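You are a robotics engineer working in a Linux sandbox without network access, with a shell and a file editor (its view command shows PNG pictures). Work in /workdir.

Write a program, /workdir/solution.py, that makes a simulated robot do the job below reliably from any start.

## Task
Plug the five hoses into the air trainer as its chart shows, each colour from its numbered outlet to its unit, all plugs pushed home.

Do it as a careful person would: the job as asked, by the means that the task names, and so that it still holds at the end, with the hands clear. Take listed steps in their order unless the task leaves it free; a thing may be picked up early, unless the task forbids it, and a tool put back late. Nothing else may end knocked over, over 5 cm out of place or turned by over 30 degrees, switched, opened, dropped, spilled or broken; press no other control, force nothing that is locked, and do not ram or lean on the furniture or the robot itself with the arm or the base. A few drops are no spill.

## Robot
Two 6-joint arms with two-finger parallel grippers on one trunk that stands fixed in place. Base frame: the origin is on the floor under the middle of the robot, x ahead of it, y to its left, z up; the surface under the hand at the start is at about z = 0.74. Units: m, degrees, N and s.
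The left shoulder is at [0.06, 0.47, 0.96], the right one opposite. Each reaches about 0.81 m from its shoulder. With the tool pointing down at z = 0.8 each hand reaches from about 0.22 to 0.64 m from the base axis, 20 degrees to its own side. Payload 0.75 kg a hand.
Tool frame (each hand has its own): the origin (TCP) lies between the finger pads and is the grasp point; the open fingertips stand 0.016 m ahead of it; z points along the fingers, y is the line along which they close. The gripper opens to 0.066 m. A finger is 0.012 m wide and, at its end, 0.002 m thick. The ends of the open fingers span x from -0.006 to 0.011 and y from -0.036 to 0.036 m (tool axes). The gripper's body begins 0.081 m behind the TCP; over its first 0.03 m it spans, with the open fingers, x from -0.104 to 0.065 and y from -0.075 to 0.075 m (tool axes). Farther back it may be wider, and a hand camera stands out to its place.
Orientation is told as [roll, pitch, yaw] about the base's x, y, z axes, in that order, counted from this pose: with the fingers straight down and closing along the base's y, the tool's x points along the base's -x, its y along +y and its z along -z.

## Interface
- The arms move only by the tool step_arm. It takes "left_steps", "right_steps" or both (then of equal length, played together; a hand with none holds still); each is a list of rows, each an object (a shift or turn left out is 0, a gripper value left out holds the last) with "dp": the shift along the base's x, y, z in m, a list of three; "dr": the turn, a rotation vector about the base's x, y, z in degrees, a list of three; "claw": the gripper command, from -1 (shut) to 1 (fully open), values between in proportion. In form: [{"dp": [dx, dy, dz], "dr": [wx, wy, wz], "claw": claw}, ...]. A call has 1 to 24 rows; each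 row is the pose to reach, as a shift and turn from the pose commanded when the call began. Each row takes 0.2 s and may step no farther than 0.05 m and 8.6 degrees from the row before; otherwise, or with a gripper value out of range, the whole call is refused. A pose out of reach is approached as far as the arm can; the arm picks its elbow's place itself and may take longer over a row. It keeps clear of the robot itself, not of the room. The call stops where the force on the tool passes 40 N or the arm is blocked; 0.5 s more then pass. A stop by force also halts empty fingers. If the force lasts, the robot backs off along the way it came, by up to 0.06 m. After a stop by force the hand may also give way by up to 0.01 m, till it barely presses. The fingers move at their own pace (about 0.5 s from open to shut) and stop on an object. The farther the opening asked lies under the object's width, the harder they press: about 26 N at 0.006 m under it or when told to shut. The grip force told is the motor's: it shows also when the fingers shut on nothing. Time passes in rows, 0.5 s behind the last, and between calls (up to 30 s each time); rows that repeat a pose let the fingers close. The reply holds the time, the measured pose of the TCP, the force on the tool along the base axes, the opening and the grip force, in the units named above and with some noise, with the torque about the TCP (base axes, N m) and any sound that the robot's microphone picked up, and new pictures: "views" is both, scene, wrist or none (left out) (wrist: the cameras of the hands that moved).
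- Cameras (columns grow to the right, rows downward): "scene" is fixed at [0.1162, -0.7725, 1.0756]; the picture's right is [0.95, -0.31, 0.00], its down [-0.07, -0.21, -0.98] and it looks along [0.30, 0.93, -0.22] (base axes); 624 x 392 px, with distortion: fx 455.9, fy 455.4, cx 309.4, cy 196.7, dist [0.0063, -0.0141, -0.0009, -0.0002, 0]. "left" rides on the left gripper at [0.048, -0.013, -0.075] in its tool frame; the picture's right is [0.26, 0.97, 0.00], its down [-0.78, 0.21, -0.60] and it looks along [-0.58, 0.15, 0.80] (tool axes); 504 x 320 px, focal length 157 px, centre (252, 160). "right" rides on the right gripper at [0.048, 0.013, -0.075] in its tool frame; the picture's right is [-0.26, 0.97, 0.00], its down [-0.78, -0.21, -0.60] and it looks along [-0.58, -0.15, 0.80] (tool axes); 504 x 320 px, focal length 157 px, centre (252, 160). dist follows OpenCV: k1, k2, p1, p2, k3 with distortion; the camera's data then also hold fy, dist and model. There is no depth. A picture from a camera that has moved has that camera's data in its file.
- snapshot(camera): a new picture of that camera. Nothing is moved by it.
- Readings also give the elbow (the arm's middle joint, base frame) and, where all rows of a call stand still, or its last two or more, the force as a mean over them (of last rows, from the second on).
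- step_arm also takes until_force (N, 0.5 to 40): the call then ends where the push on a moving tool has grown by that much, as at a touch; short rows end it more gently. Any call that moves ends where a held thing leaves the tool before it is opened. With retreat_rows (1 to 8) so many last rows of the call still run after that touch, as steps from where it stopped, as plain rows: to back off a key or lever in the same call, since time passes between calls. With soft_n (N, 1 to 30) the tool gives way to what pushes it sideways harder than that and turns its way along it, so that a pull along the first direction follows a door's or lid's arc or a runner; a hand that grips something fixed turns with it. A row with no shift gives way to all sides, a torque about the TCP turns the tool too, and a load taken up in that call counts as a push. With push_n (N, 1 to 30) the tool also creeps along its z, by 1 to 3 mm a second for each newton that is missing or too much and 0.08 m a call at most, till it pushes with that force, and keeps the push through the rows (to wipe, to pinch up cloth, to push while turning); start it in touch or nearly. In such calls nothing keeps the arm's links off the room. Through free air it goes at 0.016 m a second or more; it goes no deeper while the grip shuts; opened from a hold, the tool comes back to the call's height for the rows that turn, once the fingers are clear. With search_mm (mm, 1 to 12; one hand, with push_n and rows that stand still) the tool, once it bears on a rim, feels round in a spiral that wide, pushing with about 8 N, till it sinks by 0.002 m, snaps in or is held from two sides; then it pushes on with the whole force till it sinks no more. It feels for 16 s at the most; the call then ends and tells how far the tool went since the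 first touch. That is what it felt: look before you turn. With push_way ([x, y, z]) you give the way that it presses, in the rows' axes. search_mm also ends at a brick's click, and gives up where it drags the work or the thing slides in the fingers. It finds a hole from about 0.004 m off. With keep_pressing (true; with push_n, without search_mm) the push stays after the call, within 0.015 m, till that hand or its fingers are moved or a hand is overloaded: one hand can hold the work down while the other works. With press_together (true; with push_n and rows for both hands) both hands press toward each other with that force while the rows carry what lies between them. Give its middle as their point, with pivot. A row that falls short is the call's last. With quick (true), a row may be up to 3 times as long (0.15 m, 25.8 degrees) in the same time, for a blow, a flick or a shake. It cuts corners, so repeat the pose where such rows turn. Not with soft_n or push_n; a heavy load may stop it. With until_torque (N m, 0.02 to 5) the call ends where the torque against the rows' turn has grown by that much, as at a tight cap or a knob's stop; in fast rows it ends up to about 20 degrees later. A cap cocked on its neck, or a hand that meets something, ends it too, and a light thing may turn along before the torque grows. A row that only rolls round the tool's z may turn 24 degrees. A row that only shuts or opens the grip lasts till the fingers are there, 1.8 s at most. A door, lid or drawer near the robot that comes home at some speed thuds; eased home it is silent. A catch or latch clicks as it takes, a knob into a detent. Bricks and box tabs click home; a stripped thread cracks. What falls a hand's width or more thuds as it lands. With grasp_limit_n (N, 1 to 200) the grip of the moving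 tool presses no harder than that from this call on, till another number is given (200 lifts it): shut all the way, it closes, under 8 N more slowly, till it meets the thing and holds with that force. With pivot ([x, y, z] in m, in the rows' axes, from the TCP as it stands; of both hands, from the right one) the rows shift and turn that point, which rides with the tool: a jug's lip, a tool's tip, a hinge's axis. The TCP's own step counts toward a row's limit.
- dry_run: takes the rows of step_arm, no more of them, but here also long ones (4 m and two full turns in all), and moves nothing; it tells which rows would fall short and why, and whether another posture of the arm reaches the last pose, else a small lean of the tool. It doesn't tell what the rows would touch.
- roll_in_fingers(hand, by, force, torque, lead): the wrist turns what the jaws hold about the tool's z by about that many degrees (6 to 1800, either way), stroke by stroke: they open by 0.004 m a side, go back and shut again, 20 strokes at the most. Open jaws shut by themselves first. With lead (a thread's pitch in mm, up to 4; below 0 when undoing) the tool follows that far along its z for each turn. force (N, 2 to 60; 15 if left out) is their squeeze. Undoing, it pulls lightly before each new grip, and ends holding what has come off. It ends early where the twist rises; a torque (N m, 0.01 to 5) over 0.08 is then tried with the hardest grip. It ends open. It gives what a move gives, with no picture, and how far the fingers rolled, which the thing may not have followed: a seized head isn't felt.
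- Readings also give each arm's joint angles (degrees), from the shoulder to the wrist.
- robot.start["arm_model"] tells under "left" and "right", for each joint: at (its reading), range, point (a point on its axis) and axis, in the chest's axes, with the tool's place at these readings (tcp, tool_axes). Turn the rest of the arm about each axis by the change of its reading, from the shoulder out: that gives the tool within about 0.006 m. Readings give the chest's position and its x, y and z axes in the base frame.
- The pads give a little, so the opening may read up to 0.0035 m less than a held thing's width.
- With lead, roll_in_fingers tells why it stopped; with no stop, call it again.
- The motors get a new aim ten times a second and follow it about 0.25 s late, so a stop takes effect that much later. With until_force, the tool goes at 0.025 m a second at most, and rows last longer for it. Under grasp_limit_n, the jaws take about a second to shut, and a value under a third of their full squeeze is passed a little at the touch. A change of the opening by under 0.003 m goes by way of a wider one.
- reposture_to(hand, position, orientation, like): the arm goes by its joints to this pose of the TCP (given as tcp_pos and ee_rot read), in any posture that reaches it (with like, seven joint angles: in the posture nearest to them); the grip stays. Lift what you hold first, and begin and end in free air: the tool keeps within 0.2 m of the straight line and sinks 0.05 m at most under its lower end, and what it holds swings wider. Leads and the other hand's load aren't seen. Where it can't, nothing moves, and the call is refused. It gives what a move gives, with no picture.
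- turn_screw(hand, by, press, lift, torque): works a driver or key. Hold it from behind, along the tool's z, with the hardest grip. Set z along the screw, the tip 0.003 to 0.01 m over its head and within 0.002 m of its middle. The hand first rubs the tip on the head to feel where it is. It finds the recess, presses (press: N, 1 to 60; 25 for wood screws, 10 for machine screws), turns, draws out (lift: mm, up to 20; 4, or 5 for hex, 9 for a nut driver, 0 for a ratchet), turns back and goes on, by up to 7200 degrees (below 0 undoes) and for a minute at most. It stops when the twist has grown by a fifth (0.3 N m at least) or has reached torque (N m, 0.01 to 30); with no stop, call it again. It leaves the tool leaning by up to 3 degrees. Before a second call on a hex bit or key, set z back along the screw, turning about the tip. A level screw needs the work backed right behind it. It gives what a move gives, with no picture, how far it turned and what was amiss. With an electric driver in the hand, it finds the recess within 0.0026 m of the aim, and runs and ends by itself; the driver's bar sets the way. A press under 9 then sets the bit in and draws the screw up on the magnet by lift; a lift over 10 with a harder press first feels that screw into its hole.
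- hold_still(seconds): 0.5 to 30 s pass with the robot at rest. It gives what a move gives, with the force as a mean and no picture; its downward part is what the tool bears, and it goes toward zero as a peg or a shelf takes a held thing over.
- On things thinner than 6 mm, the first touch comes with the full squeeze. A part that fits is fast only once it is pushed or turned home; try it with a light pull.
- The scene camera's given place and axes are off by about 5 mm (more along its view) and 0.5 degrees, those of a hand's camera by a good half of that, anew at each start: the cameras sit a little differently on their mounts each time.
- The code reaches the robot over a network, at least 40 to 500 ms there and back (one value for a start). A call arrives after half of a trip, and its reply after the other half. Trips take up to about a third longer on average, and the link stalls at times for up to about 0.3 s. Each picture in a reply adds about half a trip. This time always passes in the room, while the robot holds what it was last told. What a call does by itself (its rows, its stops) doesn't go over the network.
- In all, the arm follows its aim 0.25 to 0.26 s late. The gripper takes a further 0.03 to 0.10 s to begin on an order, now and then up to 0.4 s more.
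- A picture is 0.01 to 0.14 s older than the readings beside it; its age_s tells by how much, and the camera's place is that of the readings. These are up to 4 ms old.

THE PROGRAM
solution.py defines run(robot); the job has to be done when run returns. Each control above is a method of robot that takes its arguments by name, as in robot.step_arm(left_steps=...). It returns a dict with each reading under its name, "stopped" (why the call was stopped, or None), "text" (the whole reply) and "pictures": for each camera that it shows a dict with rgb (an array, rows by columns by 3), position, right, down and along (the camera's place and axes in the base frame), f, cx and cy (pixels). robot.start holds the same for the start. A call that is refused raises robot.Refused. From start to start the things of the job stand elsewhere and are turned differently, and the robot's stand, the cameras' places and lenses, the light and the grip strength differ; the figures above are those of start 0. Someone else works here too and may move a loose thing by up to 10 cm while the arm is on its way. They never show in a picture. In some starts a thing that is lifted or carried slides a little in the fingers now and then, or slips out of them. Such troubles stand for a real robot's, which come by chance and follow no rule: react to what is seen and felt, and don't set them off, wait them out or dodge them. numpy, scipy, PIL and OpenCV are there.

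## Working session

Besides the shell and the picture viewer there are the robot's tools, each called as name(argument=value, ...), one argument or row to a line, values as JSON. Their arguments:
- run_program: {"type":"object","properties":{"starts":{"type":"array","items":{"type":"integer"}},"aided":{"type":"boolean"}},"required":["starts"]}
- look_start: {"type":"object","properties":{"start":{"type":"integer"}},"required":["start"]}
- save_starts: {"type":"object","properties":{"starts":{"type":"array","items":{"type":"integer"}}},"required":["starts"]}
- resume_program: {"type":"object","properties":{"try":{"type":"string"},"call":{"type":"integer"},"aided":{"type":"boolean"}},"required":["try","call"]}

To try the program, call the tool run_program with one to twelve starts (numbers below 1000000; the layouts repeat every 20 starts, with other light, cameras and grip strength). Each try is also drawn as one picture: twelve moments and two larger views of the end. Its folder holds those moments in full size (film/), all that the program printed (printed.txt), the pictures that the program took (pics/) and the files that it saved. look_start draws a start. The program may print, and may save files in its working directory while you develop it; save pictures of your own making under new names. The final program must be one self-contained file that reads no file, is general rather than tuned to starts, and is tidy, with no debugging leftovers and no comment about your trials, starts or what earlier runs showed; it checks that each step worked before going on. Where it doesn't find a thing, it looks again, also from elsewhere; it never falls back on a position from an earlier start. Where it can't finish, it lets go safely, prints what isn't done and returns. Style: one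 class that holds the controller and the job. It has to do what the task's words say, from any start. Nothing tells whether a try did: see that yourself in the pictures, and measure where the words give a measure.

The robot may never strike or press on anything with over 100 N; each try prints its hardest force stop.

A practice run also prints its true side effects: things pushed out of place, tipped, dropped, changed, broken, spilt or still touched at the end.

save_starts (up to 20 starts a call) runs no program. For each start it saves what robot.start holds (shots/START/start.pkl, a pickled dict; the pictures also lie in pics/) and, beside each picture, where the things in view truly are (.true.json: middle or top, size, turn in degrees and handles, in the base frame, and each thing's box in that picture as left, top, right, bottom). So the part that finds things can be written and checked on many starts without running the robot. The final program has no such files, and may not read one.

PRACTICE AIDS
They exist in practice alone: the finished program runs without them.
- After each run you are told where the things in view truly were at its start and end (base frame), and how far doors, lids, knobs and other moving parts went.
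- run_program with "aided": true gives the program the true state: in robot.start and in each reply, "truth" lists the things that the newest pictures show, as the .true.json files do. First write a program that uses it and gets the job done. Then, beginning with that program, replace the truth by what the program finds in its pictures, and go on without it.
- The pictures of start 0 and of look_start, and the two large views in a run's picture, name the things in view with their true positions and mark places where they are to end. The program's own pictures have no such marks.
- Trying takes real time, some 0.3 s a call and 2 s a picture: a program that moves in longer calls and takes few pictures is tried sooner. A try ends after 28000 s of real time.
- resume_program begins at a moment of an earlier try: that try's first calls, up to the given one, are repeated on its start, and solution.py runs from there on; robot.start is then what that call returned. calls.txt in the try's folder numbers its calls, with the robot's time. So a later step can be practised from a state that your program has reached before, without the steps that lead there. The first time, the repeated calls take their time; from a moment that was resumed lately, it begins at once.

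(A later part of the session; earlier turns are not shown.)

```bash
cd /workdir && wc -l src/*.py && cat src/00_head.py src/10_geom.py
```

```text
  109 src/00_head.py
  128 src/10_geom.py
  155 src/20_loc.py
   96 src/25_gp.py
  102 src/30_move.py
  118 src/35_start.py
   56 src/40_see.py
  139 src/42_trace.py
   52 src/45_plugfit.py
  367 src/50_plan.py
  390 src/60_job.py
 1712 total
"""Plug five hoses into the air trainer as its chart shows.

All planning is done in the trainer's frame: the origin lies on the table under
the middle outlet, x points into the sockets, y to the left and z up (metres).
Each hand camera locates itself against the trainer's printed features, which
corrects the arm's own, rather rough, pose readings.
"""
from collections import defaultdict
from contextlib import suppress
from itertools import combinations, permutations, product
from types import SimpleNamespace as Record

import cv2
import numpy as np
from scipy import ndimage
from scipy.optimize import linear_sum_assignment
from scipy.spatial.transform import Rotation


class HosePlugger:
    """The controller and the job."""

    HANDS = ("left", "right")

    # The trainer. Sockets are listed from left to right.
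    SOCKET_Y = np.array([302.9, 227.9, 152.95, 72, 36, 0, -36, -72, -152, -232]) / 1000
    SOCKET_Z = 0.048
    OUTLETS = (3, 4, 5, 6, 7)
    UNITS = (0, 1, 2, 8, 9)
    CHART_X = 0.1163
    CHART_ROWS_Z = 0.2822 - 0.03518 * np.arange(5)

    # A plug as cylinders (from, to, radius) along its x: hose end, ferrule, body and pin.
    PLUG = np.array([[-25, -22, 3.2], [-22, -12, 4.6], [-12, 12, 7.5], [12, 26, 2.7]]) / 1000
    TIP = np.array([0.026, 0.0, 0.0])
    PIN_LENGTH = 0.014
    REST_Z = 0.0075
    TAIL = np.array([-0.022, 0.0, 0.0])
    HOSE_LENGTH = 0.345
    HOSE_STEP = 0.0075

    # The space over the table as a grid of cells, and the x and y at which the table ends.
    CORNER = np.array([-0.3, -0.36, 0.0015])
    CELL = 0.003
    CELLS = (100, 266, 30)
    TABLE_EDGE = -0.3

    # Middle and half range of log(red / green), log(blue / green) and log(brightness), all counted from the
    # table's colour in the same picture, and how fast the second grows with the third as a material pales.
    MATERIALS = {
        "red": ((1.0, 0.0, -0.6), (0.55, 0.25, 1.6), 0),
        "green": ((-0.55, -0.38, -0.5), (0.45, 0.36, 1.7), 0),
        "blue": ((-0.28, 0.66, -0.5), (0.25, 0.38, 1.6), 0),
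        "yellow": ((0.26, -1.1, -0.1), (0.22, 0.58, 1.6), 0.37),
        "black": ((0.14, 0.06, -1.1), (0.1, 0.17, 0.95), 0),
        "brass": ((0.27, -0.33, 0.0), (0.17, 0.3, 1.3), 0.2),
        "steel": ((0.14, 0.03, 0.1), (0.09, 0.17, 0.75), 0),
        "table": ((0.0, 0.0, -0.2), (0.07, 0.09, 1.5), 0),
    }
    COLOURS = ("red", "green", "blue", "yellow", "black")
    SEEN = 0.25

    # One finger as three convex parts (mm, tool axes, y counted from its pad).
    FINGER = (
        [[7.9, 0.8, 18.5], [-1.35, 0.1, 15.8], [-27.5, 7.45, -56.1], [18.75, 24.8, -35.7]],
        [[24.85, 16.5, -43.5], [26.4, 26.2, -44.5], [27.9, 26.2, -49.7], [26.0, 27.1, -54.7],
         [21.5, 27.1, -58.9], [20.0, 20.0, -37.85], [-29.2, 8.2, -57.5]],
        [[19.1, 27.2, -59.0], [18.8, 27.5, -82.2], [-18.5, 7.8, -59.3], [-19.4, 8.1, -96.1]],
    )
    # The gripper's body as boxes (lower and upper corner, tool axes).
    PALM = np.array([[[-30, -75, -111], [30, 75, -81]], [[-104, -30, -140], [-30, 30, -81]],
                     [[30, -40, -110], [70, 40, -62]]]) / 1000
    FULL_OPENING = 0.066
    TOOL_DOWN = np.diag([-1.0, 1.0, -1.0])
    JOINTS = [0, 1, 3, 4, 5, 6]
    STIFFNESS = np.array([70.0, 250.0, 300.0, 85.0, 130.0, 15.0])

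    # From where a hand looks over the table: x, the distance to its side, z and the tilt.
    OUTLOOKS = ((-0.085, 0.06, 0.22, 12), (-0.21, 0.07, 0.2, 14), (-0.17, 0.12, 0.16, -20), (-0.135, 0.27, 0.17, 30))

    # Where the pads pinch a plug (tool axes), and the TCP's height while it carries one.
    PINCH = np.array([0.003, 0.0, 0.0118])
    CARRY_Z = 0.088
    APPROACH = 0.065
    DETOUR = 4.0
    TUG = 7.0
    FIRM = 0.01305
    BUMP = 25
    ROUNDS = 36

    def __init__(self, robot):
        self.robot = robot
        self.random = np.random.default_rng(0)
        self.edges = self.trainer_edges()
        self.cells = (np.indices(self.CELLS).transpose(1, 2, 3, 0) * self.CELL + self.CORNER).astype(np.float32)
        self.base = self.frame(np.eye(3), [-0.52, 0.0, -0.74])
        self.arms = [self.make_arm(hand) for hand in self.HANDS]
        self.chart = None
        self.views = []
        self.plugs = []
        self.hoses = {}
        self.plugged = {}
        self.unchecked = {}
        self.home = {}
        self.tried = defaultdict(list)
        self.laid_for = None
        self.working = self.arms[0]
        self.troubles = (RuntimeError, ValueError, robot.Refused)
        self.socket_strains = {}
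    # ---------------------------------------------------------------- geometry

    @staticmethod
    def frame(rotation, position):
        """A 4 x 4 pose."""
        pose = np.eye(4)
        pose[:3, :3], pose[:3, 3] = rotation, position
        return pose

    @classmethod
    def nudged(cls, pose, twist):
        """The pose shifted by twist[:3] and turned about its origin by twist[3:]."""
        turn = Rotation.from_rotvec(twist[3:]).as_matrix() if len(twist) > 3 else np.eye(3)
        return cls.frame(turn @ pose[:3, :3], pose[:3, 3] + twist[:3])

    @staticmethod
    def twist(start, end):
        """The shift and turn that take one pose to another."""
        turn = Rotation.from_matrix(end[:3, :3] @ start[:3, :3].T).as_rotvec()
        return np.r_[end[:3, 3] - start[:3, 3], turn]

    @staticmethod
    def carry(pose, points):
        """Points given in a pose's frame, in the frame that the pose is given in."""
        return np.asarray(points) @ pose[:3, :3].T + pose[:3, 3]

    @staticmethod
    def unit(vectors):
        return vectors / (np.linalg.norm(vectors, axis=-1, keepdims=True) + 1e-12)

    @staticmethod
    def area(points):
        """The area that points enclose, seen from above; negative if they run clockwise."""
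        return cv2.contourArea(points[:, :2].astype(np.float32), oriented=True)

    @staticmethod
    def project(view, points, camera=None):
        """Pixels of points; those behind the camera land far outside the picture."""
        camera = view.camera if camera is None else camera
        local = (points - camera[..., None, :3, 3]) @ camera[..., :3, :3]
        return local[..., :2] / np.maximum(local[..., 2:], 1e-4) * view.focal + view.centre

    @staticmethod
    def sample(image, pixels):
        """Bilinear values of a float image; zero outside it."""
        flat = np.clip(pixels, -9, 9999).reshape(-1, 2).astype(np.float32)
        count = len(flat)
        grid = np.pad(flat, ((0, 1024 - count % 1024), (0, 0))).reshape(-1, 1024, 2)
        values = cv2.remap(image, grid, None, cv2.INTER_LINEAR)
        return values.reshape(-1, *image.shape[2:])[:count].reshape(pixels.shape[:-1] + image.shape[2:])

    @classmethod
    def hull_distance(cls, pixels, corners):
        """Signed distance of pixels from the convex hull of corners, negative inside."""
        hull = corners[cv2.convexHull(corners.astype(np.float32), returnPoints=False)[:, 0]]
        normals = cls.unit(np.roll(hull, -1, 0) - hull)[:, ::-1] * [1, -1]
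        return (pixels @ normals.T - (hull * normals).sum(1)).max(-1)

    @staticmethod
    def slopes(function, values, step):
        """A function's value and its derivatives (last axis) by finite differences."""
        here = function(values)
        steps = np.eye(len(values)) * step
        return here, np.stack([(function(values + s) - here) / s.sum() for s in steps], -1)

    def best_guess(self, score, mean, covariance, count, rounds=7):
        """Maximise a score by sampling ever more closely round the best samples."""
        zero = np.zeros(len(mean))
        guesses = mean + self.random.multivariate_normal(zero, covariance, count)
        for _ in range(rounds):
            best = guesses[np.argsort(-score(guesses))[:max(20, count // 60)]]
            spread = self.random.multivariate_normal(zero, 0.3 * np.cov(best.T), count // 2)
            guesses = np.vstack([best, best[self.random.integers(len(best), size=count // 2)] + spread])
        return guesses[0]

    # -------------------------------------------------------------- kinematics

    def make_arm(self, hand):
        """Everything that is known about one arm."""
        start = self.robot.start
        model = start["arm_model"][hand]
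        chest = self.frame(np.array(start["chest axes"]).T, start["chest position"])
        tool_axes = Rotation.from_matrix(np.array(model["tool_axes"]).T).as_matrix()
        arm = Record(
            name=hand,
            home_joints=np.radians(model["at"])[self.JOINTS],
            home=chest @ self.frame(tool_axes, model["tcp"]),
            limits=np.radians(model["range"])[self.JOINTS],
            points=self.carry(chest, np.array(model["point"])[self.JOINTS]),
            axes=self.unit(np.array(model["axis"])[self.JOINTS] @ chest[:3, :3].T),
            lead=np.zeros(6), fixes=[], weights=None, gram=None)
        self.note_readings(arm, start)
        picture = start["pictures"][hand]
        axes = Rotation.from_matrix(np.array([picture[k] for k in ("right", "down", "along")]).T)
        arm.mount = np.linalg.inv(arm.reading) @ self.frame(axes.as_matrix(), picture["position"])
        arm.side = np.sign(arm.points[0, 1])
        return arm

    def note_readings(self, arm, reply):
        turn = Rotation.from_euler("xyz", reply[arm.name + "_ee_rot"], degrees=True).as_matrix()
        arm.reading = self.frame(turn @ self.TOOL_DOWN, reply[arm.name + "_tcp_pos"])
        told = np.radians(reply[arm.name + "_joint angles"])[self.JOINTS]
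        arm.joints = self.inverse(arm, arm.reading, told)[0]
        arm.opening = reply[arm.name + "_width"]
        arm.force = np.array(reply.get(arm.name + "_mean force", reply[arm.name + "_ft_force"]))

    def forward(self, arm, joints):
        """The tool's pose as the motors would read it, and the Jacobian (base frame)."""
        turn, shift, axes, points = np.eye(3), np.zeros(3), [], []
        steps = Rotation.from_rotvec(arm.axes * (joints - arm.home_joints)[:, None]).as_matrix()
        for axis, point, step in zip(arm.axes, arm.points, steps):
            axes.append(turn @ axis)
            points.append(turn @ point + shift)
            turn, shift = turn @ step, shift + turn @ (point - step @ point)
        pose = self.frame(turn, shift) @ arm.home
        return pose, np.hstack([np.cross(axes, pose[:3, 3] - np.array(points)), axes]).T

    def inverse(self, arm, pose, joints):
        """Joint angles near the given ones for a pose, and whether they reach it."""
        for _ in range(30):
            here, jacobian = self.forward(arm, joints)
            miss = self.twist(here, pose)
            if np.abs(miss).max() < 2e-5:
                break
            step = np.linalg.solve(jacobian.T @ jacobian + 1e-5 * np.eye(6), jacobian.T @ miss)
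            joints = joints + step * min(1, 0.4 / np.abs(step).max())
        return joints, np.abs(miss).max() < 3e-4
```

```bash
cd /workdir && cat src/50_plan.py
```

```text
    # ----------------------------------------------------------------- planning

    def fixtures(self):
        """Boxes (lower and upper corner) round what the hands must keep clear of."""
        boxes = [[[0, -0.276, 0], [0.12, 0.345, 0.095]],
                 [[0.01, -0.095, 0], [0.12, 0.095, 0.125]],
                 [[0.11, -0.18, 0], [0.13, 0.245, 0.35]],
                 [[-0.13, 0.445, 0], [0.2, 0.8, 0.18]],
                 [[-0.3, 0.475, 0], [0.2, 0.8, 0.03]],
                 self.carry(self.base, [[-1, -1, 0], [0.2, 1, 0.83]])]
        boxes += [[[0.012, y - 0.018, 0], [0.045, y + 0.018, 0.165]] for y in self.SOCKET_Y[list(self.UNITS)]]
        return np.array(boxes)

    def clearance(self, pose, opening):
        """The least distance from the gripper to the fixtures, and from its body to the hoses."""
        grid = np.mgrid[0:1:6j, 0:1:7j, 0:1:3j].reshape(3, -1).T
        palm = self.carry(pose, np.vstack([low + grid * (high - low) for low, high in self.PALM]))
        corners = np.vstack(self.FINGER) / 1000 + [0, opening / 2, 0]
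        corners = np.vstack([corners, (corners + corners[0]) / 2])
        points = np.vstack([palm, self.carry(pose, np.vstack([corners, corners * [1, -1, 1]]))])[:, None]
        boxes = self.fixtures()
        gaps = np.maximum(np.maximum(boxes[:, 0] - points, points - boxes[:, 1]), 0)
        over_hoses = palm[:, 2] - np.interp(palm[:, 0], [-0.13, -0.07], [0.015, 0.055])
        return min(np.linalg.norm(gaps, axis=2).min(), over_hoses.min())

    def strain(self, arm, pose):
        """How awkward a pose is for an arm; infinite if it can't be taken."""
        gap = self.clearance(pose, 0.03)
        joints = self.posture_for(arm, pose) if gap > 0.002 else None
        if joints is None:
            return np.inf
        shoulder, elbow, roll, wrist, spin = np.abs(np.degrees(joints[1:]))
        excess = [(shoulder - 60) / 5, (60 - elbow) / 18, (roll - 80) / 30, (24 - wrist) / 8,
                  (spin - 155) / 12, (0.01 - gap) / 0.008]
        return np.sum(np.maximum(excess, 0) ** 2)

    def hold_for(self, tilt, along=0.0):
        """A plug's pose in the tool's frame when the fingers take it with this tilt."""
        turn = self.attitude(tilt).T
        return self.frame(turn, self.PINCH + (0.003 - along) * turn[:, 0])

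    def tool_for(self, plug_pose, hold, lean, pitch=0.0):
        """The tool's pose that has a held plug at this pose, leaning sideways round it and pitched about its tip."""
        turn = Rotation.from_euler("yx", [pitch, lean], degrees=True).as_matrix()
        return plug_pose @ self.frame(turn, self.TIP - turn @ self.TIP) @ np.linalg.inv(hold)

    def socket_pose(self, socket, depth=PIN_LENGTH):
        """The pose of a plug whose tip is this deep in a socket."""
        return self.frame(np.eye(3), np.array([depth, self.SOCKET_Y[socket], self.SOCKET_Z]) - self.TIP)

    def easiest_angles(self, arm, plug_pose, hold, leans=(-16, 0, 16), pitches=(0,)):
        """The least strain with which an arm has a held plug at a pose, and the lean and pitch for it."""
        return min((self.strain(arm, self.tool_for(plug_pose, hold, lean, pitch))
                    + 0.3 * (lean / max(leans)) ** 2 + (pitch / 4) ** 2, (lean, pitch))
                   for lean, pitch in product(leans, pitches))

    def socket_angles(self, arm, socket, hold, pitches=(0, -3, 3, -6, 6)):
        pose = self.socket_pose(socket, self.PIN_LENGTH + 0.001)
        return self.easiest_angles(arm, pose, hold, range(-24, 25, 8), pitches)

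    def socket_strain(self, arm, socket, tilt, along=0.0):
        key = arm.name, socket, tilt, along
        if key not in self.socket_strains:
            self.socket_strains[key] = self.socket_angles(arm, socket, self.hold_for(tilt, along), [0])[0]
        return self.socket_strains[key]

    def arm_for(self, y):
        """The arm on whose side a place lies."""
        return max(self.arms, key=lambda arm: arm.side * (y - self.base[1, 3]))

    def plug_balls(self, pose, give):
        """Balls (x, y, z, radius and how far they may be pushed) that stand for a plug."""
        spots = np.array([[-18, 0, 0, 4.6], [-6, 0, 0, 7.5], [0, 0, 0, 7.5], [6, 0, 0, 7.5], [22, 0, 0, 3]]) / 1000
        return np.c_[self.carry(pose, spots[:, :3]), spots[:, 3], np.full(len(spots), give)]

    def obstacles(self, plug, spared=slice(0)):
        """Balls for the other plugs and for the hoses, less a stretch of the plug's own."""
        balls = [self.plug_balls(self.socket_pose(socket), 0.0003) for socket in self.plugged]
        balls += [self.plug_balls(other.pose, 0.008) for other in self.plugs if other is not plug]
        own = np.delete(plug.hose, spared, 0)[np.delete(plug.seen, spared)]
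        for colour, hose in self.hoses.items():
            points = own if colour == plug.colour else hose
            free = np.linalg.norm(points[:, None] - self.anchors(colour), axis=2).min(1, initial=1)
            give = np.interp(free, [0, 0.02, 0.06], [0.0005, 0.003, 0.015])
            balls.append(np.c_[points, np.full(len(points), self.PLUG[0, 2]), give])
        return np.vstack(balls)

    def anchors(self, colour):
        """The points at which seated plugs hold a hose."""
        return np.reshape([self.carry(self.socket_pose(socket), self.TAIL)
                           for socket in self.chart[colour] if socket in self.plugged], (-1, 3))

    def loops(self):
        """The hoses that are plugged in at both ends."""
        return [hose for colour, hose in self.hoses.items() if len(self.anchors(colour)) == 2]

    @staticmethod
    def inside(loop, points):
        """How far points lie, seen from above, within a loop that stands out from the trainer."""
        outline = np.vstack([loop[:, :2], loop[[-1, 0], :2] + [1, 0]]).astype(np.float32)
        return np.array([cv2.pointPolygonTest(outline, point, True) for point in points[:, :2].tolist()])

    def course(self, plug, height):
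        """A hose's line from socket to socket, with the ways along which its plugs are carried at some height."""
        def way(socket, pose):
            nose = self.carry(pose, [0.001, 0, 0])
            return np.array([[0, self.SOCKET_Y[socket], height], [*nose[:2], height], pose[:3, 3]])

        other = sum(self.chart[plug.colour]) - plug.socket
        return plug.colour, np.vstack([way(plug.socket, plug.pose), plug.hose, way(other, plug.twin)[::-1]])

    def tangle(self, colour, line, other_colour, other_line):
        """How one course crosses another, seen from above.

        It is wound if the two would end up twisted round each other, and threaded if its hose lies both
        over and under the other one. The places where it passes under are counted along the hose.
        """
        steps, others = np.diff(line, axis=0)[:, None], np.diff(other_line, axis=0)
        turns = np.cross(steps, others)[..., 2] + 1e-15
        shares = [np.cross(other_line[:-1] - line[:-1, None], step)[..., 2] / turns for step in (others, steps)]
        twist, over, under = 0, [], []
        for at in zip(*np.nonzero(np.all(np.floor(shares) == 0, 0))):
            x, y, z = line[at[0]] + shares[0][at] * steps[at[0], 0]
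            other_z = other_line[at[1], 2] + shares[1][at] * others[at[1], 2]
            top = np.array([[x, y, max(z, other_z, 0.0095)]])
            above = (self.shown(colour, top) - self.shown(other_colour, top))[0] + 20 * (z - other_z)
            twist += np.sign(above * turns[at])
            if top[0, 2] < self.CARRY_Z:
                (over if above > 0 else under).append(max(at[0] - 2, 1))
        return Record(wound=abs(twist) > 1, threaded=bool(over and under), over=over, under=under)

    def tangles(self, plug):
        """How a plug's course crosses each of the loops."""
        return [self.tangle(*self.course(plug, 1), colour, np.vstack([hose[0] * [0, 1, 1], hose, hose[-1] * [0, 1, 1]]))
                for colour, hose in self.hoses.items() if len(self.anchors(colour)) == 2]

    def snag(self, plug):
        """The last point of a plug's end of the hose that runs under a loop round which it would be wound; else 0."""
        reach = len(plug.hose) * (1 if len(self.anchors(plug.colour)) else 0.55)
        return max((index for tangle in self.tangles(plug) if tangle.wound
                    for index in tangle.under if index < reach), default=0)

    @staticmethod
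    def hindrance(pose, opening, balls):
        """How much the fingers would catch or push aside on coming down to a pose."""
        x, y, z = ((balls[:, :3] - pose[:3, 3]) @ pose[:3, :3]).T
        radius, give = balls[:, 3:].T
        height = np.maximum(0.017 - z, 0)
        inside = np.array([x + 0.003, 0.009 - x, opening / 2 + 0.002 - np.abs(y)]) + radius
        caught = np.clip((inside.min(0) + 0.003) / 0.006, 0, 1) ** 2
        pushed = np.maximum((inside + np.outer([0.36, 0.28, 0.44], height)).min(0) + 0.001, 0) / give
        reached = np.clip((0.017 - z + radius) / 0.004, 0, 1)
        return 11 * (caught * reached).max() + (pushed * reached).max()

    def lying(self, plug):
        """Where to aim for a plug: rather too low and too level than otherwise."""
        x, y, z = plug.pose[:3, 3]
        return self.plug_pose([x, y, max(z - 0.002, self.REST_Z)], self.unit(plug.pose[:3, 0] * [1, 1, 0.5]))

    def best_grip(self, grips, arms, extra):
        """The cheapest grip, with the arm for it; extra(arm, grip) is a further cost."""
        best, strains = Record(cost=28.0, arm=None), {}
        for grip in sorted(grips, key=lambda grip: grip.cost):
            for arm in arms:
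                if grip.cost < best.cost and arm.side * (grip.pose[1, 3] - self.base[1, 3]) > -0.13:
                    cost, key = grip.cost + extra(arm, grip), (arm.name, grip.pose.tobytes())
                    if cost < best.cost and key not in strains:
                        strains[key] = self.strain(arm, grip.pose)
                        if strains[key] < np.inf:
                            strains[key] += 0.2 * self.strain(arm, self.backed(grip.pose, self.APPROACH))
                    if cost + strains.get(key, 0) < best.cost:
                        best = Record(**{**vars(grip), "arm": arm, "cost": cost + strains[key]})
        return best if best.arm else None

    def plan_grip(self, plug, arms):
        """The best grip on a plug; its socket is None if that hand can only bring it nearer."""
        balls, lying, grips = self.obstacles(plug), self.lying(plug), []
        for tilt, lean, along in product((26, 20, 33, 40, 10, -5, -20), range(-14, 15, 7), (0, -0.003, 0.003, 0.006)):
            pose = self.tool_for(lying, self.hold_for(tilt, along), lean)
            cost, opening = min((self.hindrance(pose, opening, balls) + 60 * (0.03 - opening), opening)
                                for opening in (0.03, 0.025, 0.021))
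            cost += 0.03 * abs(tilt - 26) + 1.5 * (lean / 14) ** 2 + (220 * along) ** 2 + self.bad_luck(plug, pose)
            grips.append(Record(plug=plug, pose=pose, opening=opening, tilt=tilt, along=along, cost=cost, pull=None))

        def onward(arm, grip):
            strain = self.socket_strain(arm, plug.socket, grip.tilt - rise, grip.along)
            return strain if strain < detour - 1.5 else detour

        rise = 3 * int(np.degrees(plug.pose[2, 0] - lying[2, 0]) / 2.5)
        detour = self.DETOUR + np.clip(len(self.tried[plug.colour]) - 1, 0, 3)
        grip = self.best_grip(grips, arms, onward)
        if grip:
            grip.socket = plug.socket if onward(grip.arm, grip) < detour else None
        return grip

    @staticmethod
    def outside(points, low, high):
        """How far points lie, seen from above, outside a rectangle."""
        return np.abs(points[:, :2] - np.clip(points[:, :2], low, high)).sum(1)

    def awkwardness(self, plug, centres):
        """What speaks against a plug lying at each of these places until it is taken."""
        balls = self.obstacles(plug, slice(36))
        gaps = np.linalg.norm(centres[:, None, :2] - balls[:, :2], axis=2).min(1)
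        costs = 4 * np.clip((0.04 - gaps) / 0.03, 0, 1) + 80 * self.outside(centres, [-0.22, -0.25], [-0.12, 0.35])
        if not len(self.anchors(plug.colour)):
            # A loose hose slides along as a whole.
            costs += 30 * self.outside(centres + (plug.twin - plug.pose)[:3, 3], [-0.22, -0.25], [0, 0.35])
        return costs + 6 * sum(self.inside(loop, centres) > 0 for loop in self.loops())

    def plan_pull(self, plug, index):
        """The best way to pull at one point of a plug's hose: its cost, and the shift and turn.

        A hose whose other end is seated springs back, so it is swung about its bend and farther than need be.
        """
        point, centre, behind = plug.hose[index], plug.pose[:3, 3], index * self.HOSE_STEP
        anchors = self.anchors(plug.colour)
        headings, lengths, turns = np.array(list(product(
            np.pi * np.arange(0.25, 1.8, 0.125), (0.05, 0.075, 0.1, 0.125, 0.15)[len(anchors):],
            (-1, -0.5, 0, 0.5, 1) if len(anchors) else (0,)))).T
        pulls = np.c_[self.direction(headings, 0 * headings) * lengths[:, None], np.outer(turns, [0, 0, 1])]
        ends, swings = point + pulls[:, :3], Rotation.from_rotvec(pulls[:, 3:] * (1 - 3 * behind))
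        moves = ends + swings.apply(centre - point) - centre
        centres = centre + moves * (1 - 0.5 * behind)
        costs = 8 * lengths + 0.3 * np.abs(turns) + 2 * (not len(anchors))
        tracks = (point + np.linspace(0, 1, 9)[:, None, None] * pulls[:, :3])[..., None, :2]
        for anchor in anchors:
            radii = np.linalg.norm(tracks - plug.hose[len(plug.hose) // 2, :2], axis=3)[..., 0] + 0.01
            costs += 10 * np.maximum(0.7 - radii.min(0) / radii[0], 0)
            side = np.sign(self.SOCKET_Y[plug.socket] - anchor[1])
            reach = centre + moves - self.unit(moves) * min(0.01 + 0.45 * behind, 0.055) - anchor
            centres = anchor + reach * np.minimum(0.19 / np.linalg.norm(reach, axis=1), 1)[:, None]
            costs += (20 * np.maximum(centres[:, 0] + 0.185, 0) + 20 * np.maximum(0.09 - side * reach[:, 1], 0)
                      + 1.5 * (1 - swings.apply(plug.pose[:3, 0]) @ self.direction(1.4 * side, 0)))
        costs += self.awkwardness(plug, centres) + 500 * self.outside(ends, [-0.25, -0.28], [-0.08, 0.38])
        for earlier in self.tried[plug.colour]:
            if earlier.pull is not None:
                costs += 4 * np.maximum(self.unit(pulls[:, :3]) @ self.unit(earlier.pull[:3]) - 0.7, 0)
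        for colour, hose in self.hoses.items():
            span = np.linalg.norm(ends[:, None] - self.anchors(colour), axis=2).sum(1)
            points = plug.hose[max(index + 12, 32):] if colour == plug.colour else hose
            met = np.linalg.norm(tracks - points[:, :2], axis=3).min((0, 2), initial=1) < 0.012
            if colour == plug.colour:
                costs += 3 * met + 200 * np.maximum(span + behind + 0.04 - self.HOSE_LENGTH, 0)
            else:
                costs += met * (0.7 + 200 * np.maximum(span + 0.04 - self.HOSE_LENGTH, 0))
        return costs.min(), pulls[costs.argmin()]

    def plan_tug(self, plug, arms):
        """The best grip on the hose of a plug that can't be taken, to draw it into the open."""
        grips, snag, shown = [], self.snag(plug), self.shown(plug.colour, plug.hose)
        for index in range(2, 30):
            x, y, z = plug.hose[index]
            if shown[index] * plug.seen[index] < self.SEEN or z > 0.05 or min(x, y) < self.TABLE_EDGE + 0.01:
                continue
            pull_cost, pull = self.plan_pull(plug, index)
            pull_cost += self.TUG - shown[index] + 0.05 * index + 6 * (index < snag + 2)
            balls = self.obstacles(plug, slice(index - 2, index + 3))
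            axis = self.unit((plug.hose[index - 2] - plug.hose[index + 2]) * [1, 1, 0])
            for way, tilt, lean in product((axis, -axis), (30, 15, 0, -15), (-8, 0, 8)):
                if way[0] > -0.4:
                    lying = self.plug_pose([x, y, max(z - 0.005, 0.0045)], way)
                    pose = self.tool_for(lying, self.hold_for(tilt, 0.003), lean)
                    cost = (pull_cost + self.hindrance(pose, 0.02, balls) + self.bad_luck(plug, pose)
                            + 0.02 * abs(tilt - 15) + 0.15 * abs(lean))
                    grips += [Record(plug=plug, pose=pose, opening=0.02, cost=cost + untilt,
                                     pull=pull + np.r_[0, 0, 0, untilt * pose[:3, 1]]) for untilt in (0, 0.5)]
        return self.best_grip(grips, arms, lambda arm, grip: self.strain(arm, self.nudged(grip.pose, grip.pull)))

    def bad_luck(self, plug, pose):
        """A cost for the grips that have already been tried on this hose near a pose, and more if turned alike."""
        changes = [grip.pose - pose for grip in self.tried[plug.colour]]
        return sum(2 + 1.5 * (np.abs(change[:3, :3]).max() < 0.08)
                   for change in changes if np.linalg.norm(change[:3, 3]) < 0.015)

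    def assign_socket(self, plug):
        """Of two free sockets give a plug the one that leaves its hose untwisted, unless that knots it to a loop."""
        free = [socket for socket in self.chart[plug.colour] if socket not in self.plugged]
        plug.socket = free[0 if self.area(plug.hose[plug.seen]) > 0 else -1]
        if any(tangle.wound and tangle.threaded for tangle in self.tangles(plug)):
            self.log("  swap", plug.colour, plug.socket, free)
            plug.socket = free[0] + free[-1] - plug.socket

    def landing(self, plug):
        """Where a loose hose's other end comes to lie if this one is plugged in first, and how bad that is.

        It stays in the open if the hose's bend leans to this end, and this end is drawn outwards;
        else it slides up to the trainer.
        """
        outward, goal = 1 if plug.socket == self.chart[plug.colour][0] else -1, self.SOCKET_Y[plug.socket]
        bend, spread = plug.hose[len(plug.hose) // 2], outward * (goal - plug.pose[1, 3])
        leans = outward * sum((bend - end[:3, 3]) @ end[:3, 1] for end in (plug.pose, plug.twin)) > 0
        x = max(0.55 * plug.pose[0, 3] - 0.4 * spread - 0.03, -0.15) if leans else -0.045
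        return np.array([[x, goal - 0.115 * outward]]), 4 * (not leans) + np.interp(spread, [-0.06, 0, 0.06], [9, 2, 0])

    def harm(self, colour, plug):
        """How much the hose of one colour, going first, would sweep over a loose plug or come to hang in its way."""
        left, right = self.SOCKET_Y[self.chart[colour]]
        loop = np.array([[-0.06, left], [-0.14, (left + right) / 2], [-0.14, right + 0.03], [-0.06, right]])
        (x, y), (landing, cost) = plug.pose[:2, 3], self.landing(plug)
        first = min((other for other in self.plugs if other.colour == colour), key=lambda other: other.pose[1, 3])
        start, tangle = first.pose[1, 3], self.tangle(*self.course(first, 1), *self.course(plug, 2))
        return (np.interp(self.inside(loop, np.array([[x, y]]))[0], [-0.02, 0.005], [0, 4])
                + np.interp(min(abs(y - left), abs(y - right)), [0.02, 0.04], [4, 0]) * (x > -0.075)
                + max(4 - cost, 0) * (self.inside(loop, landing)[0] > 0)
                + 3 * (right + 0.06 < y < start) + (y < start) + 6 * (tangle.wound and tangle.threaded))

    def drawbacks(self):
        """For each loose plug, what speaks against plugging it in before the others.

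        A hose that is begun is finished at once. One that is threaded through a loop comes next, beginning with
        the end that lies on top, and then a plug that has just been laid ready. Otherwise the order of the hoses
        that does the least harm is followed, each being begun with the end that leaves the other in the open.
        """
        colours = sorted({plug.colour for plug in self.plugs})
        harms = {(first, later): sum(self.harm(first, plug) for plug in self.plugs if plug.colour == later)
                 for first, later in permutations(colours, 2)}
        orders = {order: sum(map(harms.get, combinations(order, 2))) for order in permutations(colours)}
        for plug in self.plugs:
            landing, cost = self.landing(plug)
            harm = min(harm for order, harm in orders.items() if order[0] == plug.colour) - min(orders.values())
            cost += 2.5 * harm + 4 * any(self.inside(loop, landing)[0] > 0 for loop in self.loops())
            if plug.socket == self.laid_for:
                cost = -6.0
            for tangle in self.tangles(plug):
                if tangle.threaded:
                    cost = 8.0 if tangle.under[0] < tangle.over[0] else -12.0
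            yield -16.0 if len(self.anchors(plug.colour)) else cost

    def choose(self):
        """The grip to take next, on a plug or on its hose; None if there is none."""
        best, least = None, np.inf
        for plug in self.plugs:
            self.assign_socket(plug)
        for drawback, plug in sorted(zip(self.drawbacks(), self.plugs), key=lambda pair: pair[0]):
            rank = drawback + 2 * (1 - plug.score)
            if plug.score and rank < least:
                grip = self.plan_grip(plug, self.arms)
                self.log(" ", plug.colour, plug.socket, self.show(plug.pose), "score %.2f drawback %.1f snag %d" % (plug.score, drawback, self.snag(plug)), grip and "%s t%d o%.3f s%s cost %.1f" % (grip.arm.name, grip.tilt, grip.opening, grip.socket, grip.cost))
                cost = grip and rank + grip.cost + np.interp(self.snag(plug), [0, 1, 14, 20], [0, 14, 14, 7])
                if grip and cost < least:
                    best, least = grip, cost
            rank += len(self.tried[plug.colour])
            if rank + self.TUG < least:
                grip = self.plan_tug(plug, self.arms)
                self.log("  tug", plug.colour, grip and "%s at %s by %s cost %.1f" % (grip.arm.name, grip.pose[:3, 3] * 1000, grip.pull[[0, 1, 5]] * [1000, 1000, 57], grip.cost))
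                if grip and rank + grip.cost < least:
                    best, least = grip, rank + grip.cost
        return best

    def resting_place(self, grip, hold):
        """The tool's pose for laying a plug down so that the hand nearest to its socket can take it well."""
        plug, taker = grip.plug, self.arm_for(self.SOCKET_Y[grip.plug.socket])
        middle = self.tool(grip.arm)[1, 3] if taker is grip.arm else self.base[1, 3] + 0.025 * taker.side
        centres = np.mgrid[-0.2:-0.09:0.02, -0.06:0.061:0.02, 0:1].reshape(3, -1).T + [0, middle, self.REST_Z]
        spans = np.linalg.norm(centres[:, None] - self.anchors(plug.colour), axis=2).sum(1)
        costs = (self.awkwardness(plug, centres) + np.abs(centres[:, :2] - [-0.14, middle]) @ [5, 10]
                 + 100 * np.maximum(spans - 0.25, 0))
        places = []
        for index in np.argsort(costs)[:25]:
            heading = np.clip(3 * (centres[index, 1] - plug.twin[1, 3]), -0.5, 0.5)
            pose = self.plug_pose(centres[index], self.direction(heading, 0))
            strain, angles = self.easiest_angles(grip.arm, pose, hold)
            strain += min(self.easiest_angles(taker, pose, self.hold_for(33))[0], 9)
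            places.append((costs[index] + strain, self.tool_for(pose, hold, *angles)))
        return min(places, key=lambda place: place[0])[1]
```

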